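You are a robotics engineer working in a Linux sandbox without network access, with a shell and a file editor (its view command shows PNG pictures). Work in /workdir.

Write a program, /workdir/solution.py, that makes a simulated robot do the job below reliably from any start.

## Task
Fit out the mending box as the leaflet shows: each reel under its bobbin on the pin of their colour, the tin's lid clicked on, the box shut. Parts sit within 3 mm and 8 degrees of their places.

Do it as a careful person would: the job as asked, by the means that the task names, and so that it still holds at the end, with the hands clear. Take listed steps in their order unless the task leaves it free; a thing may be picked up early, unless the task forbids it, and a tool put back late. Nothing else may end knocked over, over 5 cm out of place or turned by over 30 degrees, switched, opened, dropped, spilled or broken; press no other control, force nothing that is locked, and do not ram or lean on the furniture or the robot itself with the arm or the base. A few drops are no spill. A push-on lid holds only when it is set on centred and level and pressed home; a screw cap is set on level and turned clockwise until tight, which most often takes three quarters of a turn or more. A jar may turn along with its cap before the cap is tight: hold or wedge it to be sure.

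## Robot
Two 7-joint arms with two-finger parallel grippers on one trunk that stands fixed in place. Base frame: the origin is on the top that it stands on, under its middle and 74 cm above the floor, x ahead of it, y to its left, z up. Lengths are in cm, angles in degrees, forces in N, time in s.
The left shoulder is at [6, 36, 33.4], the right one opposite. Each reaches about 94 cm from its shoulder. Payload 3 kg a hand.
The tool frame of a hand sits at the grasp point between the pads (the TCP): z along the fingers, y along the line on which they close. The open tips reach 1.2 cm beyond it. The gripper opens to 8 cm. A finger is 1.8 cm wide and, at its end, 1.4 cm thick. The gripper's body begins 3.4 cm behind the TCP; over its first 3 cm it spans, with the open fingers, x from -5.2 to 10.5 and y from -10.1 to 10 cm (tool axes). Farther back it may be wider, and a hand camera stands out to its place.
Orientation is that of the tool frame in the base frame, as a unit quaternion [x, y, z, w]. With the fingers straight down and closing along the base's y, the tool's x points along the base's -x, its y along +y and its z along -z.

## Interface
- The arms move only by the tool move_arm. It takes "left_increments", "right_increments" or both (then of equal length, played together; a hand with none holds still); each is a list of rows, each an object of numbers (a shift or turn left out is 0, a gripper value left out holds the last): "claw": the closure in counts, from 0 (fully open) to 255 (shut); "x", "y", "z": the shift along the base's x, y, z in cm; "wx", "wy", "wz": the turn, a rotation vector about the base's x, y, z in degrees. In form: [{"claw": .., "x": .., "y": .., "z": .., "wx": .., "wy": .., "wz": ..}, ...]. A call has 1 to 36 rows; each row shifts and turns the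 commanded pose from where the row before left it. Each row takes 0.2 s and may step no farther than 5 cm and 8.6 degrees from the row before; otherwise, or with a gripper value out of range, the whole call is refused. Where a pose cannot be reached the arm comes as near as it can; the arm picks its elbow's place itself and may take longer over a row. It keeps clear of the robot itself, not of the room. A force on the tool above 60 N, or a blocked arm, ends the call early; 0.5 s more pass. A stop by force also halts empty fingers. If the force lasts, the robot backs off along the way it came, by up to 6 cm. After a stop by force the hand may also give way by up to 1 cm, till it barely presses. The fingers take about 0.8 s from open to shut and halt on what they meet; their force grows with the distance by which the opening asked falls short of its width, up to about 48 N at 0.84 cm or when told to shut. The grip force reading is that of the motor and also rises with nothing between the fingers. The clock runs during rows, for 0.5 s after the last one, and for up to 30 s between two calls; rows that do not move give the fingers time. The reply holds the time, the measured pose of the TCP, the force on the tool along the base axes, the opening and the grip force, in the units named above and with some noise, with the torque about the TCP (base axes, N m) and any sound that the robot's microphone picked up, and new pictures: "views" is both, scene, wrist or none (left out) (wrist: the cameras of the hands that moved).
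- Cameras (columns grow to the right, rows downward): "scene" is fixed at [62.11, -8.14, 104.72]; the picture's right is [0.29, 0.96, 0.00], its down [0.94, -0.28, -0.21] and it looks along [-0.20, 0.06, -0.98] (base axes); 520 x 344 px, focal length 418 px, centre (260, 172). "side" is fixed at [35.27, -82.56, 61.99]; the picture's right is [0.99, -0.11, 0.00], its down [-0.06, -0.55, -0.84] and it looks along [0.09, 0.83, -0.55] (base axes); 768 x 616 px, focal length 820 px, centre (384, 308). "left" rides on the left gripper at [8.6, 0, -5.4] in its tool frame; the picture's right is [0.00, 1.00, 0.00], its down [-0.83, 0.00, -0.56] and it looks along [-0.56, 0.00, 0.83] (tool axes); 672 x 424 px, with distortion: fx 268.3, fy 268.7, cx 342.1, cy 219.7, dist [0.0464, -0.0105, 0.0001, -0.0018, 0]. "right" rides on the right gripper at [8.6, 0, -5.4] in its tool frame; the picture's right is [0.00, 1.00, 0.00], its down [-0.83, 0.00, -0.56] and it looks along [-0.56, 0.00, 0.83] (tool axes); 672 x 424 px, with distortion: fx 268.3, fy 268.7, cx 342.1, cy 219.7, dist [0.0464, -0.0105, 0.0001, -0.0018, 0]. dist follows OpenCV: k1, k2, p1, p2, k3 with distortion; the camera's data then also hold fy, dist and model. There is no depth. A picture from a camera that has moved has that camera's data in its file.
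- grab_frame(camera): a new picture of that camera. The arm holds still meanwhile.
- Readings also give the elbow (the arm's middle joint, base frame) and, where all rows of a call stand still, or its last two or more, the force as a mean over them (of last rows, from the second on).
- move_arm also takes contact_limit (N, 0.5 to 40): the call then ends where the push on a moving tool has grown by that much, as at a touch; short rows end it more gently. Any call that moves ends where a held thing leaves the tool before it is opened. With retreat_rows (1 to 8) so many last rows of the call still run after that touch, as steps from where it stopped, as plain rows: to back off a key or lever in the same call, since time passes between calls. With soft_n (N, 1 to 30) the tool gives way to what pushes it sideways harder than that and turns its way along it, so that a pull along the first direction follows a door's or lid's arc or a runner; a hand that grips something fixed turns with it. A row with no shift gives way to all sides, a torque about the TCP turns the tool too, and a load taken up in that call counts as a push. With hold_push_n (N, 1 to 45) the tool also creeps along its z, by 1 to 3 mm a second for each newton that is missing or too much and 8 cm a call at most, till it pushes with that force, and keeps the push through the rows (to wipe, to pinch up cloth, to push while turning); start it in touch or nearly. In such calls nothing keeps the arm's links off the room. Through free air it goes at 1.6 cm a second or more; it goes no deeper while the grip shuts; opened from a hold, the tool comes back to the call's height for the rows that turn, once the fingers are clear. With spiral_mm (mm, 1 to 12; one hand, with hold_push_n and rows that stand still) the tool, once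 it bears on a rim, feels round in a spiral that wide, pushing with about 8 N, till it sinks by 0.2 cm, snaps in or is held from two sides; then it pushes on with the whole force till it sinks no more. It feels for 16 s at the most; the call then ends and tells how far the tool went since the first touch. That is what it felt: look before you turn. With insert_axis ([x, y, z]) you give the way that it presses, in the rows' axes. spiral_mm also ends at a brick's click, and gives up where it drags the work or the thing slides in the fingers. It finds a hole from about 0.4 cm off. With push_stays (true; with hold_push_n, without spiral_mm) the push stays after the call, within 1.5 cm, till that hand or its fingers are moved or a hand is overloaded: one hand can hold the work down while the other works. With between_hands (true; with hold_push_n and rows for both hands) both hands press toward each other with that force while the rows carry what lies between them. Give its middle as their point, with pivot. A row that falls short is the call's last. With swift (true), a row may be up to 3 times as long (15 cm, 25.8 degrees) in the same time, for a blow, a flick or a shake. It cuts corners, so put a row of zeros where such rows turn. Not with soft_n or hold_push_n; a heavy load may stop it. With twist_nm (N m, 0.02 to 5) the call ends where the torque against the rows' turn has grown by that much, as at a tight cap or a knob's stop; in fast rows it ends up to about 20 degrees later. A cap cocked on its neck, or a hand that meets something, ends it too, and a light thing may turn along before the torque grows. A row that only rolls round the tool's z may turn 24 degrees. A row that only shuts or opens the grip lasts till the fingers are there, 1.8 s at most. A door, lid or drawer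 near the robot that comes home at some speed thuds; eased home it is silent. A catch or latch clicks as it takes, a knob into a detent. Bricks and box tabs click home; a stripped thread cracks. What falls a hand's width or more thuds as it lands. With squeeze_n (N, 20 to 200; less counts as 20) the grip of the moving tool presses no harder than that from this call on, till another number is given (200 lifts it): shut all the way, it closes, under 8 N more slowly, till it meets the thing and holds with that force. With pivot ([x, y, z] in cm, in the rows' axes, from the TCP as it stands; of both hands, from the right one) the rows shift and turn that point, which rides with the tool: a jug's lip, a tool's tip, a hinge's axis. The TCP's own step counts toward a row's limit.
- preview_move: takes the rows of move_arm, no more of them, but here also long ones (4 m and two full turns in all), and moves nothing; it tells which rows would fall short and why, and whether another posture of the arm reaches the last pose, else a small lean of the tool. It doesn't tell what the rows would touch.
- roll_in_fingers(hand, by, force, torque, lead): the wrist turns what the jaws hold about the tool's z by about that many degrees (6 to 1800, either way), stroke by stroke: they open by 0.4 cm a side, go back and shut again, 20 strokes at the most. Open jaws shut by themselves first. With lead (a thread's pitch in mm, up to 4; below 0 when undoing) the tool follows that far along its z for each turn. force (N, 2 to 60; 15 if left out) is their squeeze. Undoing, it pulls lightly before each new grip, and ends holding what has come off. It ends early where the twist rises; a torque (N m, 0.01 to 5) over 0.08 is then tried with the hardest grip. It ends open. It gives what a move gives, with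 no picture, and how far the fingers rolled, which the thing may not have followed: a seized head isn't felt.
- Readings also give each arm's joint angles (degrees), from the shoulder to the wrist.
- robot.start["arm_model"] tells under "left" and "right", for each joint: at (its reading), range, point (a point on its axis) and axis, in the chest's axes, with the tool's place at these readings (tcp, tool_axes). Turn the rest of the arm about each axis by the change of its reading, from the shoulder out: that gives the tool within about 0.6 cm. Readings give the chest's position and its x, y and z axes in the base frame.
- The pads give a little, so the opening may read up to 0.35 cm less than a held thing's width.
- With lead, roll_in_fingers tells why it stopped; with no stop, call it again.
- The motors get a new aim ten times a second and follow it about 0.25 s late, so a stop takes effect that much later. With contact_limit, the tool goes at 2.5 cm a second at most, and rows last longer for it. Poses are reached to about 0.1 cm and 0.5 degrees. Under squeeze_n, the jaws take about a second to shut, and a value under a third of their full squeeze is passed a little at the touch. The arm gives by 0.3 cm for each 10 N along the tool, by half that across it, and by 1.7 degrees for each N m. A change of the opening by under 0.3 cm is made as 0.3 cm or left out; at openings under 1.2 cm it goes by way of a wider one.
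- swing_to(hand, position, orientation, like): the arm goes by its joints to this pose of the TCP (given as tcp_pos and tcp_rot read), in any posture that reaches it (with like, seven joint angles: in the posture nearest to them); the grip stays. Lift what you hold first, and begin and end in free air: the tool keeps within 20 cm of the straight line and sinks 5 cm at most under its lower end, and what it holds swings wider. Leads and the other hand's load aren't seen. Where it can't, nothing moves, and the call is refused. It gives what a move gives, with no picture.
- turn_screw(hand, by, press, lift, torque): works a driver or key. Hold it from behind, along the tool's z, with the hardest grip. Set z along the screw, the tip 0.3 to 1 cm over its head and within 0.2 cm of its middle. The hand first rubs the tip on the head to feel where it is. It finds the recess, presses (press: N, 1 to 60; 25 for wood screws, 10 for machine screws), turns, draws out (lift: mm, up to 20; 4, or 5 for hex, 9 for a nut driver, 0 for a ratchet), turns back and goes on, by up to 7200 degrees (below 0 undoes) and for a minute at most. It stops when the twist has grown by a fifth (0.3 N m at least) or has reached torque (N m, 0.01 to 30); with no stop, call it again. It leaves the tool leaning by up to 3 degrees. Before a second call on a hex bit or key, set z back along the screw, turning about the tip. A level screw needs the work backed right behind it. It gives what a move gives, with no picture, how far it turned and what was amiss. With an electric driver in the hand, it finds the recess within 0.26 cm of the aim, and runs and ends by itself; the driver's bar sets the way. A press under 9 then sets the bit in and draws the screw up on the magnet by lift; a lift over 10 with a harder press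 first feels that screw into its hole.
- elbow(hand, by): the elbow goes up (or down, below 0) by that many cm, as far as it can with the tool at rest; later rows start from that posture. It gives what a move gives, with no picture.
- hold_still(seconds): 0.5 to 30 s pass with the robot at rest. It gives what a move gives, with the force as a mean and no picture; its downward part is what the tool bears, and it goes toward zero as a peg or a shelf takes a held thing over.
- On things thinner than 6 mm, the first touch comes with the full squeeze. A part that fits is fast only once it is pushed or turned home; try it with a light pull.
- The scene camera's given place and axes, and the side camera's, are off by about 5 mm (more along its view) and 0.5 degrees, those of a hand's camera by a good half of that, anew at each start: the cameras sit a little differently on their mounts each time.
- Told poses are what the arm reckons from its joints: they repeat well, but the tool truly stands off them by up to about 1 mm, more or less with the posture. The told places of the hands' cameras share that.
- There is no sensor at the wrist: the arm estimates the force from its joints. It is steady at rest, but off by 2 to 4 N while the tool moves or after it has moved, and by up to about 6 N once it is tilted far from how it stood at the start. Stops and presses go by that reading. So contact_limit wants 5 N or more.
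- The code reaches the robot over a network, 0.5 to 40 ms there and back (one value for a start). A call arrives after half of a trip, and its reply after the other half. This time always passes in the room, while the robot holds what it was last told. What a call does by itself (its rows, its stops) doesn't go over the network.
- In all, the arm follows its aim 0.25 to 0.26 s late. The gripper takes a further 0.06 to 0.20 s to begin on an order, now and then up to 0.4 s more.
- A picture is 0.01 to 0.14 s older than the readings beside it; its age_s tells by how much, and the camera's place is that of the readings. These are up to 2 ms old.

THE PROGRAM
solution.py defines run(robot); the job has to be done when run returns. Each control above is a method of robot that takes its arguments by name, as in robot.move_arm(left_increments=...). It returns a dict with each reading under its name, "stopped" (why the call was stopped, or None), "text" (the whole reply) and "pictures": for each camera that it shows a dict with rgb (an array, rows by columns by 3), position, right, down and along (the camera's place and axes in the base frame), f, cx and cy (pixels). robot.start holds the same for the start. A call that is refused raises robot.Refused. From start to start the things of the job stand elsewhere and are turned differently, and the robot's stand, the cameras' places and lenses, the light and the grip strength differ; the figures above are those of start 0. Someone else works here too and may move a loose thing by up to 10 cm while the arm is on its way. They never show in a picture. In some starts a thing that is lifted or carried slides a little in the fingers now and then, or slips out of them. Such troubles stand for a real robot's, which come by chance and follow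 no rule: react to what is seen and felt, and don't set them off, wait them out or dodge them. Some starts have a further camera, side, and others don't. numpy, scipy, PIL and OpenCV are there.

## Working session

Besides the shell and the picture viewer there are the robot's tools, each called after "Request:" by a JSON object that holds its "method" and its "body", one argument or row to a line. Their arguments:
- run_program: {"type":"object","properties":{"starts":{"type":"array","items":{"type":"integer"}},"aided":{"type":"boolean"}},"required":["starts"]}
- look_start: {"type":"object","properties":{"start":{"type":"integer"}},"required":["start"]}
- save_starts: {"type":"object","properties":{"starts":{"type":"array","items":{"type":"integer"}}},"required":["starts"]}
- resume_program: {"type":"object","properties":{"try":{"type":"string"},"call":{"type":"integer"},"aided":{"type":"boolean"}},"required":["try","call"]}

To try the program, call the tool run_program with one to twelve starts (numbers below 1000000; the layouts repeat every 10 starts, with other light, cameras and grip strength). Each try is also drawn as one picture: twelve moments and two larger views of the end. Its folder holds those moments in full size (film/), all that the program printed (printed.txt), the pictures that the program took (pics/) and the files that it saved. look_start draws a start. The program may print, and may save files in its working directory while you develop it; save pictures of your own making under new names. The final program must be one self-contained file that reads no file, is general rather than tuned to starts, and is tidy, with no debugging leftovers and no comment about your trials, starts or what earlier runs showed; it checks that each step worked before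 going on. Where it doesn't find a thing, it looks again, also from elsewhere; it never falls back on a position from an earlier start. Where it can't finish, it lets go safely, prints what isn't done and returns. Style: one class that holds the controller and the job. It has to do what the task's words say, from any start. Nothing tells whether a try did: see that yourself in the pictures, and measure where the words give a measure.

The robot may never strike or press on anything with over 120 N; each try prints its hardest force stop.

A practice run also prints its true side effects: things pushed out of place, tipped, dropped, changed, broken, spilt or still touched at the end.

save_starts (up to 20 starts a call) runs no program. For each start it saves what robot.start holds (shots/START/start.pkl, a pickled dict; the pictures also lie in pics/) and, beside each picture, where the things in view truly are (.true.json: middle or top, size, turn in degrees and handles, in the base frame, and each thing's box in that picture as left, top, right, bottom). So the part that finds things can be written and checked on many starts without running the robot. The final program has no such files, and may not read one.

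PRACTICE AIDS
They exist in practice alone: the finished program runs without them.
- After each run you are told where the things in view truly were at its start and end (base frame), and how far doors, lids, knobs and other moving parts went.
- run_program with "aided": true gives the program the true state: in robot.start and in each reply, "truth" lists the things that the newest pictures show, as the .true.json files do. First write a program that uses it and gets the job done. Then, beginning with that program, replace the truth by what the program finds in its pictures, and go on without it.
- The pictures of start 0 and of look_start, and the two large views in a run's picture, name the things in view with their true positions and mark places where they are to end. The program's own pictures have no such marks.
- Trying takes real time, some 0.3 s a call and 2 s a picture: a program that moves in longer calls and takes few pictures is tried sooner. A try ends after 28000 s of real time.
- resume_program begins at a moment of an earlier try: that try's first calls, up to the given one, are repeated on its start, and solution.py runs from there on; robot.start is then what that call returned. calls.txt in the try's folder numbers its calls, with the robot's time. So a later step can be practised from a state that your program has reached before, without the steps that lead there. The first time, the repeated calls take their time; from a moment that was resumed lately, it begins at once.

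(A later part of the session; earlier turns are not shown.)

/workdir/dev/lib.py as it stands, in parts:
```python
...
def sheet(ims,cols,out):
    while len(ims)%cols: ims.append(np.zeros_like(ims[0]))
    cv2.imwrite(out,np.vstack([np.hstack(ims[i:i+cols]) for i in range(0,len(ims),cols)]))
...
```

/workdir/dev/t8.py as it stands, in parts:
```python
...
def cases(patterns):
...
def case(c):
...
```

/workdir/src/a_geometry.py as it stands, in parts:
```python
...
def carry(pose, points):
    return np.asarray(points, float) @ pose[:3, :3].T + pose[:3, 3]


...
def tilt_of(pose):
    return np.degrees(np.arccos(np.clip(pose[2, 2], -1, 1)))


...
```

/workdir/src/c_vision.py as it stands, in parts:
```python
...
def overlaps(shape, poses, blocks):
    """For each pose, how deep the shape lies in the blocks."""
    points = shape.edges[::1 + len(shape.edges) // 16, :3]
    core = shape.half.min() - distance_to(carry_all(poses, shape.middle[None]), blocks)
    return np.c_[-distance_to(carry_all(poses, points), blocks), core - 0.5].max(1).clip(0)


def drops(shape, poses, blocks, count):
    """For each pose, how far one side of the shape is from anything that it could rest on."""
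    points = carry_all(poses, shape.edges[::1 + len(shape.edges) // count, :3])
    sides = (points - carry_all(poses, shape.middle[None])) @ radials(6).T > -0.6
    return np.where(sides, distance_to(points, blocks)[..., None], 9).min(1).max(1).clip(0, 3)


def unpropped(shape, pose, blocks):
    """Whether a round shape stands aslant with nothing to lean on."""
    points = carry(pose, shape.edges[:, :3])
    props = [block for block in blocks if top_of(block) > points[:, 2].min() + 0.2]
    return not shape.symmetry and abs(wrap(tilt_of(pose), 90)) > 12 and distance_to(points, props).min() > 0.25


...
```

```bash
cd /workdir && cat src/a_geometry.py src/b_shapes.py; cat dev/t8.py dev/lib.py
```

```text
"""Fit out the mending box as its leaflet shows, and shut it.

Every thing of the kit has a small model: its edges, its colours and the space
that it takes up. The models are fitted to the hand camera's pictures to find a
thing, to see how it sits in the fingers, and to check it in its place.
Lengths are in cm, angles in degrees, forces in N; poses are 4 x 4 matrices.
"""
from types import SimpleNamespace as Record

import cv2
import numpy as np
from scipy.optimize import least_squares
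from scipy.spatial.transform import Rotation

UP = np.array([0.0, 0.0, 1.0])
FINGERS_DOWN = np.diag([-1.0, 1.0, -1.0, 1.0])


# ---------------------------------------------------------------- geometry

def rotation(vector):
    return cv2.Rodrigues(np.radians(np.asarray(vector, float)))[0]


def rotation_vector(matrix):
    return Rotation.from_matrix(matrix[:3, :3]).as_rotvec(degrees=True)


def frame(x=0.0, y=0.0, z=0.0, yaw=0.0, lean=(0, 0, 0)):
    pose = np.eye(4)
    pose[:3, :3] = rotation(UP * yaw) @ rotation(lean)
    pose[:3, 3] = x, y, z
    return pose


def inverse(pose):
    return np.linalg.inv(pose)


def carry(pose, points):
    return np.asarray(points, float) @ pose[:3, :3].T + pose[:3, 3]


def unit(vectors):
    vectors = np.asarray(vectors, float)
    return vectors / (np.linalg.norm(vectors, axis=-1, keepdims=True) + 1e-12)


def wrap(angle, period=360.0):
    return (angle + period / 2) % period - period / 2


def yaw_of(pose):
    """The part of a pose's turn that is about the vertical."""
    return np.degrees(np.arctan2(pose[1, 0] - pose[0, 1], pose[0, 0] + pose[1, 1]))


def tilt_of(pose):
    return np.degrees(np.arccos(np.clip(pose[2, 2], -1, 1)))


def raised(pose, by):
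    return frame(z=by) @ pose


def nudged(pose, step, pivot=(0, 0, 0)):
    """Shift by step[:3] and turn by step[3:] about the body's own point `pivot`."""
    centre = carry(pose, pivot)
    change = np.eye(4)
    change[:3, :3] = rotation(step[3:])
    change[:3, 3] = centre + step[:3] - change[:3, :3] @ centre
    return change @ pose


def nudged_all(poses, steps, pivot):
    """Like `nudged`, for many poses or many steps at once."""
    centres = poses[..., :3, :3] @ pivot + poses[..., :3, 3]
    changes = np.tile(np.eye(4), (len(steps), 1, 1))
    changes[:, :3, :3] = Rotation.from_rotvec(steps[:, 3:], degrees=True).as_matrix()
    changes[:, :3, 3] = centres + steps[:, :3] - (changes[:, :3, :3] @ centres[..., None])[..., 0]
    return changes @ poses


def changed(record, **fields):
    return Record(**{**vars(record), **fields})


def grid(*axes):
    return np.stack(np.meshgrid(*axes, indexing="ij"), -1).reshape(-1, len(axes)).astype(float)


def span(reach, step):
    count = int(np.ceil(reach / step))
    return np.linspace(-reach, reach, 2 * count + 1)


def brick(x, y, z0, z1, half_x, half_y):
    return Record(pose=frame(x, y, (z0 + z1) / 2), round=False,
                  half=np.array([half_x, half_y, (z1 - z0) / 2]))


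def drum(x, y, z0, z1, radius):
    block = brick(x, y, z0, z1, radius, radius)
    block.round = True
    return block


def blocks_at(pose, blocks):
    return [Record(pose=pose @ b.pose, half=b.half, round=b.round) for b in blocks]


def top_of(block):
    return block.pose[2, 3] + abs(block.pose[2, :3]) @ block.half


def distance_to(points, blocks):
    """Signed distance of each point from the nearest block."""
    nearest = np.full(np.shape(points)[:-1], 99.0)
    for block in blocks:
        local = np.abs((points - block.pose[:3, 3]) @ block.pose[:3, :3])
        if block.round:
            local = np.stack([np.hypot(local[..., 0], local[..., 1]), local[..., 2]], -1)
        beyond = local - block.half[-local.shape[-1]:]
        gap = np.linalg.norm(np.maximum(beyond, 0), axis=-1) + np.minimum(beyond.max(-1), 0)
        nearest = np.minimum(nearest, gap)
    return nearest


def free_way(eye, points, blocks, margin):
    """The share of the way from the eye to each point that lies before the first block, grown by the margin."""
    share = np.ones(len(points))
    for block in blocks:
        start = (eye - block.pose[:3, 3]) @ block.pose[:3, :3]
        way = (points - eye) @ block.pose[:3, :3] + 1e-9
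        half = np.maximum(block.half + margin, 0.01)
        enter = ((-np.sign(way) * half - start) / way).max(1)
        leave = ((np.sign(way) * half - start) / way).min(1)
        if block.round:
            a, b = (way[:, :2] ** 2).sum(1), way[:, :2] @ start[:2]
            root = np.sqrt(np.maximum(b * b - a * (start[:2] @ start[:2] - half[0] ** 2), 0))
            enter, leave = np.maximum(enter, (-b - root) / a), np.minimum(leave, (-b + root) / a)
        share = np.where(np.maximum(enter, 0) < leave, np.minimum(share, enter), share)
    return share


# ------------------------------------------------------------------ models

# Range of hue, range of saturation and least brightness, in a picture balanced so that the box's
# lining has the colour LINING. A pixel may have several names. Aqua is wide enough to hold teal under
# any colour cast. Steel has no brightness of its own: it only has to stand out from its ground, and
# only where it faces up, as elsewhere it mirrors what is round it.
LINING = np.array([204.0, 196.0, 177.0])
COLOURS = {
    "red": (-22, 16, 0.38, 1, 0.12), "orange": (12, 48, 0.4, 1, 0.25), "yellow": (39, 72, 0.43, 1, 0.2),
    "green": (95, 163, 0.25, 1, 0.1), "teal": (156, 205, 0.2, 1, 0.12), "blue": (200, 245, 0.36, 1, 0.12),
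    "purple": (280, 354, 0.22, 1, 0.14), "wood": (18, 72, 0.12, 0.72, 0.18), "cream": (25, 85, 0.1, 0.58, 0.22),
    "brown": (4, 42, 0.25, 1, 0.08), "ply": (20, 55, 0.26, 0.76, 0.15), "pale": (0, 360, 0, 0.42, 0.45),
    "aqua": (135, 212, 0.2, 1, 0.1), "steel": (0, 360, 0, 0.3, None),
}
BIT = {name: 1 << i for i, name in enumerate(COLOURS)}


# An edge is a run of rows: point, tangent, the normals of its two faces, and
# whether it is a crease (1) or shows only where it forms the silhouette (0).
def edge_rows(points, tangent, one, other, crease):
    parts = [np.broadcast_to(unit(v), points.shape) for v in (tangent, one, other)]
    return np.hstack([points, *parts, np.full((len(points), 1), float(crease))])


def straight(a, b, one=UP, other=UP, step=0.6):
    a, b = np.array(a, float), np.array(b, float)
    count = max(3, int(np.linalg.norm(b - a) / step))
    return edge_rows(a + (np.arange(count)[:, None] + 0.5) / count * (b - a), b - a, one, other, 1)


def radials(count, phase=0.0):
    angles = (np.arange(count) + phase) * 2 * np.pi / count
    return np.c_[np.cos(angles), np.sin(angles), np.zeros(count)]


def hoop(x, y, z, radius, one=(0, 1), other=(0, 1), crease=1):
    """A level circle; its faces' normals are given as (outward, upward)."""
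    out = radials(int(16 + 16 * radius))
    return edge_rows([x, y, z] + radius * out, np.cross(UP, out),
                     one[0] * out + one[1] * UP, other[0] * out + other[1] * UP, crease)


def border(half_x, half_y, z, one=(0, 1), other=(0, 1)):
    """A level rectangle; its faces' normals are given as (outward, upward)."""
    runs = []
    for out in radials(4):
        ends = [(out + side * np.cross(UP, out)) * [half_x, half_y, 0] + z * UP for side in (-1, 1)]
        runs.append(straight(*ends, one[0] * out + one[1] * UP, other[0] * out + other[1] * UP))
    return np.vstack(runs)


# A patch of colour is a run of rows: point, normal and the colour's bit.
def patch(points, normal, colour):
    bits = sum(BIT[name] for name in colour.split())
    return np.c_[points, np.broadcast_to(normal, points.shape), np.full(len(points), bits)]


def disc(x, y, z, radius, colour):
    return patch([x, y, z] + 0.7 * radius * radials(8), UP, colour)


def make_shape(edges, patches, blocks, key, symmetry):
    """`key` is the colour that a search starts from; `symmetry` is 0 for round things."""
    edges, patches = np.vstack(edges), np.vstack(patches)
    low, high = edges[:, :3].min(0), edges[:, :3].max(0)
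    anchor = patches[patches[:, 6].astype(int) & BIT[key] > 0, :3].mean(0)
    return Record(edges=edges, patches=patches, blocks=blocks, key=BIT[key], anchor=anchor,
                  symmetry=symmetry, middle=(low + high) / 2, half=(high - low) / 2, height=high[2])


def turned(key, profile, drums):
    """A round thing from its profile, foot to top: (radius, height, crease, colour up to the next)."""
    corners = np.array([p[:2] for p in profile], float)
    runs = np.diff(corners, axis=0)
    normals = unit(runs[:, ::-1] * [1, -1])
    edges, patches = [], []
    for i, (radius, z, crease, colour) in enumerate(profile):
        before, after = normals[max(i - 1, 0)], normals[min(i, len(runs) - 1)]
        if radius > 0:
            edges.append(hoop(0, 0, z, radius, before, after, crease))
        if i == len(runs):
            break
        length = np.linalg.norm(runs[i])
        if abs(after[0]) > 0.3 and length > 0.3:
            out = radials(72)
            faces = [after[0] * radials(72, side) + after[1] * UP for side in (-0.5, 0.5)]
            for share in np.linspace(0, 1, int(length / 0.25) + 2)[1:-1]:
                r, h = corners[i] + share * runs[i]
                edges.append(edge_rows(r * out + h * UP, runs[i][0] * out + runs[i][1] * UP, *faces, 0))
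        if colour:
            for k, share in enumerate(np.linspace(0, 1, int(length / 0.7) + 3)[1:-1]):
                r, h = corners[i] + share * runs[i]
                out = radials(12, k / 2)
                patches.append(patch(r * out + h * UP, after[0] * out + after[1] * UP, colour))
    return make_shape(edges, patches, [drum(0, 0, *d) for d in drums], key, 0)


def reel_shape(colour):
    return turned(colour, [(0.4, 0, 1, "wood"), (1.25, 0, 1, ""), (1.25, 0.3, 0, ""), (1.19, 0.3, 1, colour),
                           (1.19, 3.3, 0, ""), (1.25, 3.3, 1, ""), (1.24, 3.6, 1, "wood"), (0.4, 3.6, 1, "")],
                  [(0, 3.6, 1.22)])


def bobbin_shape(colour):
    return turned(colour, [(0.3, 0, 1, ""), (0.45, 0, 1, colour), (0.9, 0, 1, ""), (1.04, 0.03, 1, colour),
                           (1.04, 1.2, 1, ""), (0.9, 1.23, 1, colour), (0.45, 1.23, 1, ""), (0.3, 1.23, 1, "")],
                  [(0, 1.2, 1.05)])


def divider_shape(half, notches, notch_z):
    """A board 3 cm high and 0.4 cm thick, with notches from its middle to the height notch_z."""
    edges, patches = [], []
    for side in (-1, 1):
        y, face, end = 0.2 * side, (0, side, 0), (side, 0, 0)
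        for z, way in ((0, -UP), (3, UP)):
            gaps = [x + d for x in notches for d in (-0.35, 0.35)] if z == notch_z else []
            stops = [0.1 - half, *gaps, half - 0.1]
            for a, b in zip(stops[::2], stops[1::2]):
                edges.append(straight((a, y, z), (b, y, z), way, face, 0.4))
        for x in (-half, half):
            edges.append(straight((x, y, 0.3), (x, y, 2.7), face, (x, 0, 0), 0.3))
        for x in notches:
            for d in (-0.23, 0.23):
                edges.append(straight((x + d, y, 1.5), (x + d, y, 0.3 + 0.8 * notch_z), face, face, 0.3))
        patches.append(patch(grid(span(half - 0.5, 1.3), [y], [1, 2.4]), face, "ply cream"))
        patches.append(patch(grid([half * side], [0], [1.5]), end, "ply"))
    patches.append(patch(grid(span(half - 0.5, 2.6), [0], [3]), UP, "ply pale"))
    return make_shape(edges, patches, [brick(0, 0, 0, 3, half, 0.2)], "ply", 180)


def lid_shape():
    knob = turned("wood", [(1.5, 4.25, 1, "wood"), (1.5, 5.31, 1, ""), (1.2, 5.6, 1, "wood pale"), (0, 5.6, 0, "")],
                  [(3.15, 5.31, 1.5)])
    edges = [border(12.8, 8.3, 3.15, other=(1, 0)), border(12.8, 8.3, 0, (1, 0), (0, -1)), knob.edges]
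    top = patch(grid([-11.8, -8, -4.5, 4.5, 8, 11.8], [-7.3, -3.5, 3.5, 7.3], [3.15]), UP, "brown")
    return make_shape(edges, [top, top, knob.patches], [brick(0, 0, 0, 3.15, 12.8, 8.3)] + knob.blocks, "wood", 180)


# The box's frame is in the middle of its floor, with the pins on the side of +y.
PINS = {"red": -9.9, "yellow": -6.3, "green": 6.3, "blue": 9.9}
SEATS = {"purple": (-8.1, 2.41), "teal": (0.0, 2.41), "orange": (8.1, 2.51)}
ROW = 3.85
PEG_X, WAX_X, CROSSING_X = -1.8, 1.7, 4.0
PIN_TOP, LIP_TOP, WALL_TOP, BOX_FOOT = 4.9, 3.4, 2.7, -0.52


def box_shape():
    edges = [border(12, 7.5, 0.02), border(12, 7.5, WALL_TOP, (-1, 0), (-1, 0)), border(12, 7.5, LIP_TOP),
             border(12.22, 7.72, LIP_TOP), border(12.8, 8.3, WALL_TOP)]
    patches = [patch(grid([-10.5, -5.5, -2, 2, 5.5, 10.5], [0.8], [0]), UP, "pale")]
    blocks = [drum(PEG_X, ROW, 0, 1.4, 0.6), drum(WAX_X, ROW, 0, 0.5, 1.57)]
    edges += [hoop(WAX_X, ROW, 0.49, r) for r in (1.41, 1.57)]
    for colour, x in PINS.items():
        edges.append(hoop(x, ROW, 0.02, 1.545))
        patches.append(disc(x, ROW, 0.02, 1.545, colour))
        blocks.append(drum(x, ROW, 0, PIN_TOP, 0.35))
    for colour, (x, radius) in SEATS.items():
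        edges += [hoop(x, -ROW, 0.495, r) for r in (radius, radius - 0.14)]
        patches.append(disc(x, -ROW, 0.5, radius, colour.replace("teal", "aqua")))
        blocks.append(drum(x, -ROW, 0, 0.5, radius))
    for side in (-1, 1):
        blocks += [brick(12.4 * side, 0, BOX_FOOT, WALL_TOP, 0.4, 8.3), brick(12.17 * side, 0, 0, LIP_TOP, 0.17, 7.85),
                   brick(0, 7.9 * side, BOX_FOOT, WALL_TOP, 12.8, 0.4), brick(0, 7.67 * side, 0, LIP_TOP, 12.35, 0.17)]
        for d in (-0.46, 0.46):
            blocks.append(brick(11.75 * side, d, 0, 2.4, 0.25, 0.23))
            blocks += [brick(x + d, 7.25 * side, 0, 2.4, 0.23, 0.25) for x in (-CROSSING_X, CROSSING_X)]
    return make_shape(edges, patches, blocks, "aqua", 360)


BOX = box_shape()
BOX_LID = lid_shape()
DIVIDER_FEET = [brick(x, y, 0, 0.8, 0.7, 0.25) for x in (-5.5, 5.5) for y in (-0.5, 0.5)]
THIMBLE = turned("steel", [(0, 0, 0, "steel"), (0.78, 0, 1, ""), (0.92, 0, 1, "steel"), (0.97, 0.65, 1, "steel"),
                           (0.93, 1.6, 1, "steel"), (0.86, 2.01, 1, "steel"), (0, 2.3, 0, "")], [(0, 2.05, 0.92)])
WAX = turned("cream", [(0, 0, 0, "cream pale"), (1.1, 0, 1, ""), (1.25, 0.13, 1, "cream pale"), (1.25, 1.61, 1, ""),
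                       (1.07, 1.8, 1, "cream pale"), (0, 1.8, 0, "")], [(0.1, 1.65, 1.25), (0, 1.8, 1.07)])
CUSHION = turned("purple", [(0, 0, 0, "wood"), (2.0, 0, 0, ""), (2.11, 0.08, 1, "wood"), (2.09, 1.41, 1, ""),
                            (2.15, 1.85, 0, "purple"), (2.08, 2.3, 0, "purple"), (1.85, 2.8, 0, "purple"),
                            (1.15, 3.3, 0, "purple"), (0, 3.5, 0, "")], [(0, 2.2, 2.12), (0, 2.8, 1.8), (0, 3.3, 1.1)])
TIN = turned("teal", [(0, 0, 0, "teal"), (2.0, 0, 0, ""), (2.1, 0.12, 1, "teal"), (2.1, 1.65, 1, ""),
                      (1.95, 1.66, 0, ""), (1.95, 2.23, 1, ""), (1.81, 2.31, 1, ""), (1.45, 2.35, 0, "pale"),
                      (0.95, 2.35, 0, ""), (0.55, 2.35, 1, "pale"), (0.25, 2.35, 0, "")],
             [(0, 1.65, 2.1), (0, 2.25, 1.95)])
TAPE = turned("orange", [(0, 0, 0, "orange"), (2.0, 0, 1, ""), (2.2, 0.22, 1, "orange"), (2.2, 1.62, 1, ""),
                         (2.0, 1.81, 1, "orange"), (0.7, 1.83, 1, "pale"), (0, 1.83, 0, "")],
              [(0.2, 1.65, 2.2), (0, 1.8, 2.0)])
TIN_LID = turned("teal", [(0, 0, 0, "teal"), (1.98, 0, 1, ""), (2.28, 0, 1, "teal"), (2.28, 0.85, 0, ""),
                          (2.18, 1.02, 1, "teal"), (0, 1.02, 0, "")], [(0, 0.95, 2.28)])


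# The hand's frame is at the grasp point, z up the fingers, x the way that its camera looks.
FINGER_TIP = 1.2


def finger_blocks(width):
    blocks = []
    for side in (-1, 1):
        shank = brick(0, 0, -1.3, 1.3, 1.15, 0.5)
        shank.pose = frame(0, side * (width / 2 + 1.6), 1.6, lean=(-36 * side, 0, 0))
        blocks += [brick(0, side * (width / 2 + 0.7), -FINGER_TIP, 0.8, 1.2, 0.7), shank]
    return blocks


def finger_points(width):
    """Points on the outsides of the fingers."""
    profile = [(0, -1.2), (0.45, -1.2), (0.9, -1.2), (1.35, -1.2), (1.38, -0.7), (1.4, -0.2), (1.45, 0.2),
               (1.55, 0.6), (1.75, 1.0), (2.0, 1.4), (2.2, 1.8), (2.45, 2.2), (2.6, 2.8), (2.65, 3.4)]
    return np.array([(x, side * (width / 2 + y), z) for y, z in profile for side in (-1, 1) for x in span(0.95, 0.5)])


PALM_POINTS = np.vstack([grid(span(2.4, 0.6), span(10, 0.6), [3.4]), grid([3, 4, 5.2], span(2.4, 0.8), [4]),
                         grid([-3.2, 3.2], span(10.4, 2), [6, 10]),
                         grid([-10.5, -9.2, -8, -6.8], span(2.2, 1.1), [4.2]), grid([-12.2], span(2.2, 1.1), [7, 9]),
                         grid([-5, 5], [-5, 5], [16, 22, 28])])
# The lines between the black pads and the white fingers, with the hand fully open.
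PAD_LINES = np.vstack([straight(a, b, step=0.1) for y in (-4.77, 4.77) for a, b in
                       (((-1.139, y, 0.5), (-1.139, y, -0.6)), ((-1.0, y, 0.669), (0.7, y, 0.669)))])


def make_grip(pose, width, drawback, squared=None):
    """The hand's pose in a thing's frame, before and after the pads square the thing.

    A grip whose drawback is under 1 lets the thing go straight into the box.
    """
    return Record(pose=pose, squared=pose if squared is None else squared, width=width, drawback=drawback)


def board_grips(thing):
    """Grips on a divider's faces, from above or below, and across its width; anywhere from its middle to an end."""
    x, _, z = thing.grip
    grips, end = [], 1.3 - thing.shape.half[0]
    for yaw, place in grid([0, 180], [x, x + 2, *np.linspace(x, end, 4)[1:]]):
        at, drawback = frame(z=1.5, yaw=yaw) @ frame(place), 0.8 * np.sqrt(abs(place - x))
        for flip, roll in grid([0, 180], span(45, 15)):
            squared = at @ frame(lean=(flip, 0, 0)) @ frame(z=z - 1.5)
            pose = squared @ frame(z=-0.6, lean=(roll, 0, 0)) @ frame(z=0.6)
            grips.append(make_grip(pose, thing.width, drawback + abs(roll) / 14 + flip / 90, squared))
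        for side, roll, bite in grid([-90, 90], span(24, 3), [0.3, 0.55, 0.9]):
            lift = frame(z=FINGER_TIP + 0.2 - 1.5 * np.sin(np.radians(abs(roll))) - bite)
            pose, squared = (at @ frame(lean=(side + share * roll, 0, 0)) @ lift for share in (1, abs(roll) > 8))
            grips.append(make_grip(pose, 3.0, 4.5 + drawback / 2 + abs(roll) / 10 - 2.5 * bite, squared))
    return grips


def round_grips(thing):
    """Grips on a round thing: from above, aslant if it does not stand upright, and by its two ends."""
    shape, yaws = thing.shape, range(0, 360, 9)
    grips = [make_grip(frame(z=thing.grip[2] + lift, yaw=yaw) @ frame(aside), thing.width, 3 * (lift + abs(aside)))
             for yaw, lift, aside in grid(yaws, [0, 0.3, 0.5], [0, -0.45, 0.45])]
    pitches = [pitch for pitch in range(-180, 180, 5) if abs(pitch) > 5 and tilt_of(thing.pose) > 5]
    for yaw, pitch, lift in grid(yaws, pitches, [0.3, 0.65, 1.0]):
        pose = frame(z=shape.blocks[0].pose[2, 3], yaw=yaw, lean=(0, pitch, 0)) @ frame(z=lift)
        grips.append(make_grip(pose, thing.width, 1 + abs(pitch) / 20 + lift))
    for yaw, lift in grid(yaws, [0.4, 1.1, shape.half[0] + 0.1, shape.half[0] + 0.5]):
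        grips.append(make_grip(frame(*shape.middle, yaw, (90, 0, 0)) @ frame(z=lift), shape.height, 7 + lift))
    return grips


def grips_on(thing):
    if thing.shape is BOX_LID:
        return [make_grip(frame(*thing.grip, yaw), thing.width, 0) for yaw in (-90, 90)]
    return board_grips(thing) if thing.board else round_grips(thing)


def kit():
    """The things to fit, in the leaflet's order.

    home: its pose in the box. grip: the usual grasp point in its own frame. entry: how far above
    its home it first meets what guides it. snug: from how far above its home it may be pushed.
    two_faced: it looks the same either way up.
    """
    def thing(name, shape, home, grip, width, entry, snug):
        two_faced = any(word in name for word in ("reel", "bobbin", "wax"))
        return Record(name=name, shape=shape, home=home, grip=grip, width=width, entry=entry, snug=snug,
                      board="divider" in name, two_faced=two_faced, pose=None, berth=None, lost=True, done=False)

    def seat(colour, z=0.02):
        return frame(SEATS[colour][0], -ROW, z)

    long, short = divider_shape(11.95, [-CROSSING_X, CROSSING_X], 3), divider_shape(7.45, [0], 0)
    return [
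        thing("long divider", long, frame(), (0, 0, 2.6), 0.4, LIP_TOP, 1.8),
        *[thing(f"{which} short divider", short, frame(x, yaw=90), (-1.7, 0, 2.6), 0.4, LIP_TOP, 1.8)
          for which, x in (("first", -CROSSING_X), ("second", CROSSING_X))],
        *[thing(f"{colour} reel", reel_shape(colour), frame(x, ROW, 0.02), (0, 0, 3.0), 2.5, PIN_TOP, 0)
          for colour, x in PINS.items()],
        *[thing(f"{colour} bobbin", bobbin_shape(colour), frame(x, ROW, 3.62), (0, 0, 1.35), 2.1, PIN_TOP - 3.6, 0)
          for colour, x in PINS.items()],
        thing("thimble", THIMBLE, frame(PEG_X, ROW), (0, 0, 1.85), 1.85, 1.4, 0),
        thing("wax cake", WAX, frame(WAX_X, ROW, 0.02), (0, 0, 1.9), 2.5, 0.5, 0),
        thing("pincushion", CUSHION, seat("purple"), (0, 0, 1.9), 4.3, 0.5, 0),
        thing("button tin", TIN, seat("teal"), (0, 0, 1.9), 4.2, 0.5, 0),
        thing("tape measure", TAPE, seat("orange"), (0, 0, 1.9), 4.4, 0.5, 0),
        thing("tin's lid", TIN_LID, seat("teal", 1.64), (0, 0, 1.35), 4.57, 0.75, 0.45),
        thing("box's lid", BOX_LID, frame(z=WALL_TOP), (0, 0, 4.75), 3.0, LIP_TOP - WALL_TOP, 0.45)]
exec(open('/workdir/dev/lib.py').read())
# t8.py pattern... : repeat every logged seek offline
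import re,multiprocessing as mp
cv2.setNumThreads(1)
def cases(patterns):
    out=[]
    for p in patterns:
        p,_,only=p.partition(':')
        for d in sorted(glob.glob(p)):
            for l in open(d+'/log.txt'):
                m=re.match(r'\[v(\d+)\]\s+seek (.+?) (\d\.\d\d) e',l)
                if m and (not only or m[1] in only.split(',')): out.append((d,int(m[1]),m[2],m[3]))
    return out
def case(c):
    d,i,n,was=c;K=load_run(d);ks=K[i-3:i+1];j=offline(ks[-1]);t=j.T[n];t.lost=True;views=[kview(k) for k in ks];t0=time.time()
    place=t.pose if t.pose is not None and np.hypot(*(t.pose-ks[-1]['hand'])[:2,3])<3 else frame(*ks[-1]['hand'][:2,3],j.mat[2,3])
    j.seek(views,t,place)
    name=TRUE.get(n,n.replace('first ','').replace('second ',''));m=carry(t.pose,t.shape.middle);errs=[]
    for k in ks:
        T=k.get('truth') or [];T=T['things'] if isinstance(T,dict) else T
        errs+=[(round(float(np.linalg.norm(m-x['centre'])),2),x.get('tilt')) for x in T if x['name']==name]
    blocks=j.blocks(but=t);vs=sorted(views,key=lambda v:-len(outline(v,t.shape,t.pose,blocks)))[:2]
    im=np.hstack([crop(v,t.shape,t.pose,blocks,140 if t.shape.symmetry else 70,280) for v in vs])
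    return f'{d[5:]} v{i} {time.time()-t0:.0f}s was {was}{LOGGED[-1][6:]} err {min(errs,key=lambda e:e[0]) if errs else None}',cv2.putText(im,f'{d[14:]}:{i}',(3,18),0,.6,(0,255,255),2)
if __name__=='__main__':
    R=mp.Pool(2).map(case,cases(sys.argv[1:]),1)
    for o,_ in R: print(o)
    sheet([im for _,im in R][:12],3,'dev/a.png')
import json,time,glob,pickle,sys
exec(''.join(open('/workdir/src/'+f).read() for f in sorted(__import__('os').listdir('/workdir/src')) if f.endswith('.py')))
np.set_printoptions(precision=2,suppress=True,linewidth=170)
def pic(p):
    c=json.load(open(p+'.json'));c['rgb']=cv2.imread(p+'.png')[...,::-1].copy();return c
def draw(view,items,sc=2):
    im=cv2.resize(view.image[...,::-1].clip(0,255).astype(np.uint8),None,fx=sc,fy=sc,interpolation=cv2.INTER_CUBIC)
    for it in items:
        sh,pose=it[:2];rows=outline(view,sh,pose,it[2] if len(it)>2 else ())
        for u,v in (project(view,carry(pose,rows[:,:3]))+.5)*sc-.5: cv2.circle(im,(int(u*16),int(v*16)),14,(255,0,255),-1,cv2.LINE_AA,4)
    return im
def true_box(s):
    L=[t for f in glob.glob(f'/workdir/shots/{s%10}/pics/*.true.json') for t in json.load(open(f))['things'] if t['name']=='long divider'][0]
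    return frame(*L['centre'][:2],L['foot_top_z'][0]+.52,L['yaw'])@frame(0,13)

def load_run(d):
    K=pickle.load(open(d+'/kept.pkl','rb'))
    fs=sorted(glob.glob(d+'/pics/*_left.png'))
    fs=fs[len(fs)-len(K):]
    for k,f in zip(K,fs): k['file']=f[:-4]
    if 'gains' not in K[0] and len(K)>5:
        L=[]
        for k in K[:5]:
            v=kview(k);v.pose=k['hand']@K[5]['mount'];floor = grid(span(10, 0.25), span(1, 0.5), [0]);pose=K[5]['box']
            L+=list(pixel_values(v.image, project(v, carry(pose, floor[in_sight(v, BOX, pose, floor, [])]))))
        for k in K: k['gains']=LINING/np.median(L,axis=0)
    return K
def kview(k):
    v=make_view(pic(k['file']),k['pose'],blocks_at(k['hand'],finger_blocks(k['width'])),k.get('gains',1));v.hand=k['hand'];return v
def crop(view,shape,pose,blocks=(),half=70,size=420,over=True):
    u,v=project(view,carry(pose,shape.middle)).astype(int);sc=size//(2*half)
    im=draw(view,[(shape,pose,blocks)] if over else [],sc)
    im=cv2.copyMakeBorder(im,size,size,size,size,cv2.BORDER_CONSTANT)
    u=int(np.clip(u,0,671));v=int(np.clip(v,0,423))
    return im[size+v*sc-size//2:size+v*sc+size//2,size+u*sc-size//2:size+u*sc+size//2].copy()
def sheet(ims,cols,out):
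    while len(ims)%cols: ims.append(np.zeros_like(ims[0]))
    cv2.imwrite(out,np.vstack([np.hstack(ims[i:i+cols]) for i in range(0,len(ims),cols)]))
TRUE={'pincushion':'pincushion','tape measure':'round tape measure','wax cake':'thread wax cake','button tin':'button tin','thimble':'thimble'}
for c in PINS: TRUE[c+' reel']=c+' cotton reel';TRUE[c+' bobbin']=c+' wound bobbin'
def dropped(pattern):
    out=[]
    for d in sorted(glob.glob(pattern)):
        K=load_run(d);names=[]
        for k in K:
            if k.get('dropped') and k['dropped'] not in names: names.append(k['dropped'])
        for n in names:
            ks=[k for k in K if k.get('dropped')==n];tr=None
            for k in ks:
                T=k['truth'];T=T['things'] if isinstance(T,dict) else T
                tr=next((t for t in T or [] if t['name']==TRUE.get(n)),tr)
            out.append((d,n,ks,tr))
    return out

def log(*parts):
    out, parts = [], list(parts)
    while parts:
        p = parts.pop(0)
        if isinstance(p, list) and p and isinstance(p[0], Record):
            ref = parts.pop(0) if parts and getattr(parts[0], "shape", None) == (4, 4) else np.eye(4)
            for s in p:
                d = inverse(ref) @ s.pose
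                out.append(f"e{s.edges:.2f} c{s.colours:.2f} n{s.seen} {d[:3, 3]} yaw {yaw_of(d):.0f}")
        else: out.append(f"{p:.2f}" if isinstance(p, float) else str(p))
    LOGGED.append(' '.join(out))
LOGGED=[]
def offline(k):
    """A job without a robot, in the state of a kept record."""
    j=MendingBox.__new__(MendingBox);j.things=kit();j.box=k['box'];j.mount=k['mount'];j.hand=j.aim=k['hand'];j.held=None;j.feet=k.get('feet',[])
    st=pickle.load(open('/workdir/shots/0/start.pkl','rb'));j.robot=Record(start=st);j.reply=dict(left_gripper_width=k['width'])
    j.shoulders={s:np.array(st['arm_model'][s]['point'][0][:2]) for s in ('left','right')}
    j.lay_out_room(k['mat']@frame(z=-BOX_FOOT));j.T={t.name:t for t in j.things}
    for t in j.things: t.pose=k['poses'][t.name];t.lost=t.name in k['lost'];t.done=t.name in k['done']
    return j

LAYOUT={"box's lid":(-27,-5,90),'long divider':(0,-13,0),'first short divider':(11.2,-18.5,0),'second short divider':(-7.2,-18.5,0),"tin's lid":(27.5,-14,0),'tape measure':(19,-6.5,0),'pincushion':(34,-6.5,0),'button tin':(26.5,-6.5,0),'red reel':(29.4,6.5,0),'yellow reel':(18,6.5,0),'green reel':(35.1,6.5,0),'blue reel':(23.7,6.5,0),'wax cake':(34,-14,0),'thimble':(21.5,-14,0),'red bobbin':(23.7,.5,0),'yellow bobbin':(35.1,.5,0),'green bobbin':(18,.5,0),'blue bobbin':(29.4,.5,0)}
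def surveys():
    """start -> (records of the four survey views, records before)"""
    f='/workdir/dev/surveys.pkl';out=pickle.load(open(f,'rb')) if __import__('os').path.exists(f) else {}
    for d in sorted(glob.glob('/workdir/runs/*_start*'),reverse=True):
        s=int(d.split('start')[-1])
        if s in out: continue
        try: K=load_run(d)
        except Exception: continue
        for i,k in enumerate(K[:16]):
            if k.get('mat') is not None and i+3<len(K) and np.abs((inverse(k['mat'])@k['hand'])[:3,3]-[31,-6,16]).max()<.5:
                out[s]=(K[i:i+4],K[:i]);break
    pickle.dump(out,open(f,'wb'));return dict(sorted(out.items()))
```

```bash
cd /workdir && grep -n "seek box\|TROUBLE\|DROP\|drop" runs/021_start711/log.txt | tail -30; cat > dev/t30.py <<'E'
exec(open('/workdir/dev/t8.py').read().split("if __name__")[0])
_lk=likeliest
def likeliest(sightings, shape, blocks, solids, detail=0.0):
    poses = np.array([s.pose for s in sightings]); o=overlaps(shape,poses,solids); d=drops(shape,poses,blocks,400)
    for i in np.argsort([-s.score for s in sightings])[:4]:
        s=sightings[i]; print('   ',f'score {s.score:.2f} e{s.edges:.2f} c{s.colours:.2f} n{s.seen} overlap {o[i]:.2f} drop {d[i]:.2f} tilt {tilt_of(s.pose):.0f}', carry(s.pose,shape.middle), unpropped(shape,s.pose,blocks))
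    print()
    return _lk(sightings,shape,blocks,solids,detail)
ims=[]
for c in cases(sys.argv[1:]):
    o,im=case(c);print(o);ims.append(im)
sheet(ims,3,'dev/a.png')
E
python3 dev/t30.py runs/021_start711:183,195
```

```text
448:[v223]   seek box's lid 0.22 e0.24 c0.93 [-0.57 -1.6   4.77] yaw 119.5 axis [-12.3 -25.1] tilt 28.40
449:[v227]   seek box's lid 0.26 e0.75 c1.00 [-0.41 -7.33  2.93] yaw -4.0 axis [ -4.8 -13.5] tilt 14.33
450:[v231]   seek box's lid 0.21 e0.76 c1.00 [-0.35 -7.28  2.89] yaw -4.1 axis [ -5.  -13.4] tilt 14.30
451:[v235]   seek box's lid 0.26 e0.28 c0.94 [ 0.19 -2.88  3.4 ] yaw -6.3 axis [ -3.6 -10.5] tilt 11.17
452:[v239]   seek box's lid 0.11 e0.14 c0.78 [ 7.01 -8.96  4.53] yaw -9.6 axis [ -3.4 -26.6] tilt 26.82
453:[v239] TROUBLE it was not found
460:[v247]   seek box's lid 0.09 e0.13 c0.68 [-0.43  0.58  3.58] yaw 18.4 axis [-4.6 10.6] tilt 11.60
461:[v251]   seek box's lid 0.15 e0.64 c1.00 [-0.39 -7.25  2.87] yaw -3.9 axis [ -5.  -13.5] tilt 14.39
462:[v255]   seek box's lid 0.20 e0.21 c0.96 [-0.34 -5.12  2.56] yaw -3.1 axis [ -0.6 -13.5] tilt 13.51
463:[v259]   seek box's lid 0.20 e0.20 c0.97 [5.19 4.83 5.13] yaw 90.7 axis [  6.5 -20.2] tilt 21.29
468:[v263]   seek box's lid 0.20 e0.21 c0.93 [ 6.44 -8.03  4.04] yaw 143.2 axis [14.8 21.4] tilt 26.41
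473:[v267]   seek box's lid 0.22 e0.22 c0.97 [-29.8    1.04   6.93] yaw 77.4 axis [-3.6 39.9] tilt 40.11
474:[v271]   seek box's lid 0.11 e0.16 c0.72 [ 9.25 -9.7   3.43] yaw 94.6 axis [  1.1 -18. ] tilt 18.03
475:[v271] TROUBLE it was not found
482:[v279]   seek box's lid 0.13 e0.64 c1.00 [-0.41 -7.27  2.86] yaw -4.2 axis [ -5.  -13.5] tilt 14.45
483:[v283]   seek box's lid 0.15 e0.17 c0.88 [-0.1  -2.77  3.98] yaw -5.1 axis [ -5.  -14.4] tilt 15.28
484:[v287]   seek box's lid 0.15 e0.20 c0.78 [5.18 2.15 5.25] yaw 89.7 axis [ -9.2 -16.8] tilt 19.32
485:[v291]   seek box's lid 0.18 e0.20 c0.94 [5.41 2.76 5.62] yaw 81.1 axis [ 4.4 -9.3] tilt 10.34
490:[v295]   seek box's lid 0.23 e0.25 c1.00 [ 8.87 -6.12  4.16] yaw 38.2 axis [ 7.6 30.1] tilt 31.28
495:[v299]   seek box's lid 0.17 e0.23 c0.79 [-35.44   1.67   1.79] yaw 69.4 axis [-11.3  28.5] tilt 31.09
496:[v303]   seek box's lid 0.12 e0.17 c0.70 [ 5.24 -9.84  1.48] yaw 95.4 axis [-4.5 -9.1] tilt 10.15
497:[v303] TROUBLE it was not found
504:[v311]   seek box's lid 0.12 e0.14 c0.86 [-1.91 -3.39  4.97] yaw -12.3 axis [ -5.6 -31.5] tilt 32.09
505:[v315]   seek box's lid 0.10 e0.50 c1.00 [-0.36 -7.26  2.86] yaw -1.5 axis [ -5.6 -13.3] tilt 14.44
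506:[v319]   seek box's lid 0.21 e0.23 c0.93 [ 0.02 -1.7   4.45] yaw -13.3 axis [ -6.1 -23.9] tilt 24.76
507:[v323]   seek box's lid 0.19 e0.20 c0.94 [5.49 2.79 5.57] yaw 80.7 axis [ 3.1 -9.5] tilt 9.98
512:[v327]   seek box's lid 0.10 e0.16 c0.64 [-4.67 -2.19  3.81] yaw 43.9 axis [ 1.  35.8] tilt 35.77
517:[v331]   seek box's lid 0.13 e0.26 c0.95 [-28.35  -0.62   8.7 ] yaw 48.1 axis [ 0.2 38.6] tilt 38.55
518:[v335]   seek box's lid 0.12 e0.26 c0.68 [10.62 -7.89  3.18] yaw 92.1 axis [ 0.7 -8. ] tilt 8.05
519:[v335] TROUBLE it was not found
    score 0.05 e0.06 c0.87 n774 overlap 2.18 drop 0.00 tilt 3 [37.45  4.16  3.67] False
    score 0.05 e0.06 c0.82 n947 overlap 0.00 drop 0.29 tilt 1 [38.24  3.87  6.88] False

    score 0.65 e0.65 c1.00 n869 overlap 0.61 drop 0.05 tilt 14 [41.23 -2.12  6.18] False
    score 0.25 e0.26 c0.97 n840 overlap 1.44 drop 0.00 tilt 9 [40.55 -1.55  4.3 ] False
    score 0.21 e0.22 c0.96 n805 overlap 3.36 drop 0.00 tilt 38 [40.07 -0.59  4.97] False
    score 0.19 e0.20 c0.99 n666 overlap 2.77 drop 0.00 tilt 37 [42.79 -5.56  4.39] False

    score 0.65 e0.65 c1.00 n869 overlap 0.61 drop 0.05 tilt 14 [41.23 -2.12  6.18] False
    score 0.16 e0.16 c1.00 n881 overlap 0.49 drop 0.20 tilt 18 [41.3 -2.2  6.3] False
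    score 0.00 e0.20 c0.00 n479 overlap 0.49 drop 0.00 tilt 162 [41.3 -2.2  6.3] False
    score 0.00 e0.11 c0.00 n480 overlap 0.61 drop 0.00 tilt 166 [41.23 -2.12  6.18] False

021_start711 v183 40s was 0.18 box's lid 0.18 e0.65 c1.00 n869 [-0.34 -7.28  2.9 ] yaw -4 tilt 14.34 err None
    score 0.11 e0.13 c0.85 n586 overlap 0.55 drop 0.00 tilt 8 [37.11  3.89  5.84] False
    score 0.01 e0.03 c0.46 n885 overlap 0.16 drop 0.00 tilt 4 [56.28  1.66  3.94] False

    score 0.75 e0.75 c1.00 n522 overlap 0.58 drop 0.10 tilt 14 [41.24 -2.18  6.21] False
    score 0.28 e0.29 c0.94 n451 overlap 0.92 drop 0.66 tilt 6 [41.32 -1.62  5.84] False
    score 0.16 e0.18 c0.92 n464 overlap 0.00 drop 0.61 tilt 2 [39.28 10.45  8.27] False
    score 0.15 e0.20 c0.79 n524 overlap 3.03 drop 0.00 tilt 23 [39.27  8.2   5.1 ] False

    score 0.75 e0.75 c1.00 n522 overlap 0.58 drop 0.10 tilt 14 [41.24 -2.18  6.21] False
    score 0.18 e0.18 c1.00 n540 overlap 0.31 drop 0.54 tilt 15 [42.2  -1.88  6.48] False
    score 0.00 e0.28 c0.00 n429 overlap 0.31 drop 0.00 tilt 165 [42.2  -1.88  6.48] False
    score 0.00 e0.15 c0.00 n443 overlap 0.58 drop 0.00 tilt 166 [41.24 -2.18  6.21] False

021_start711 v195 35s was 0.26 box's lid 0.26 e0.75 c1.00 n522 [-0.38 -7.33  2.93] yaw -4 tilt 14.37 err None
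```

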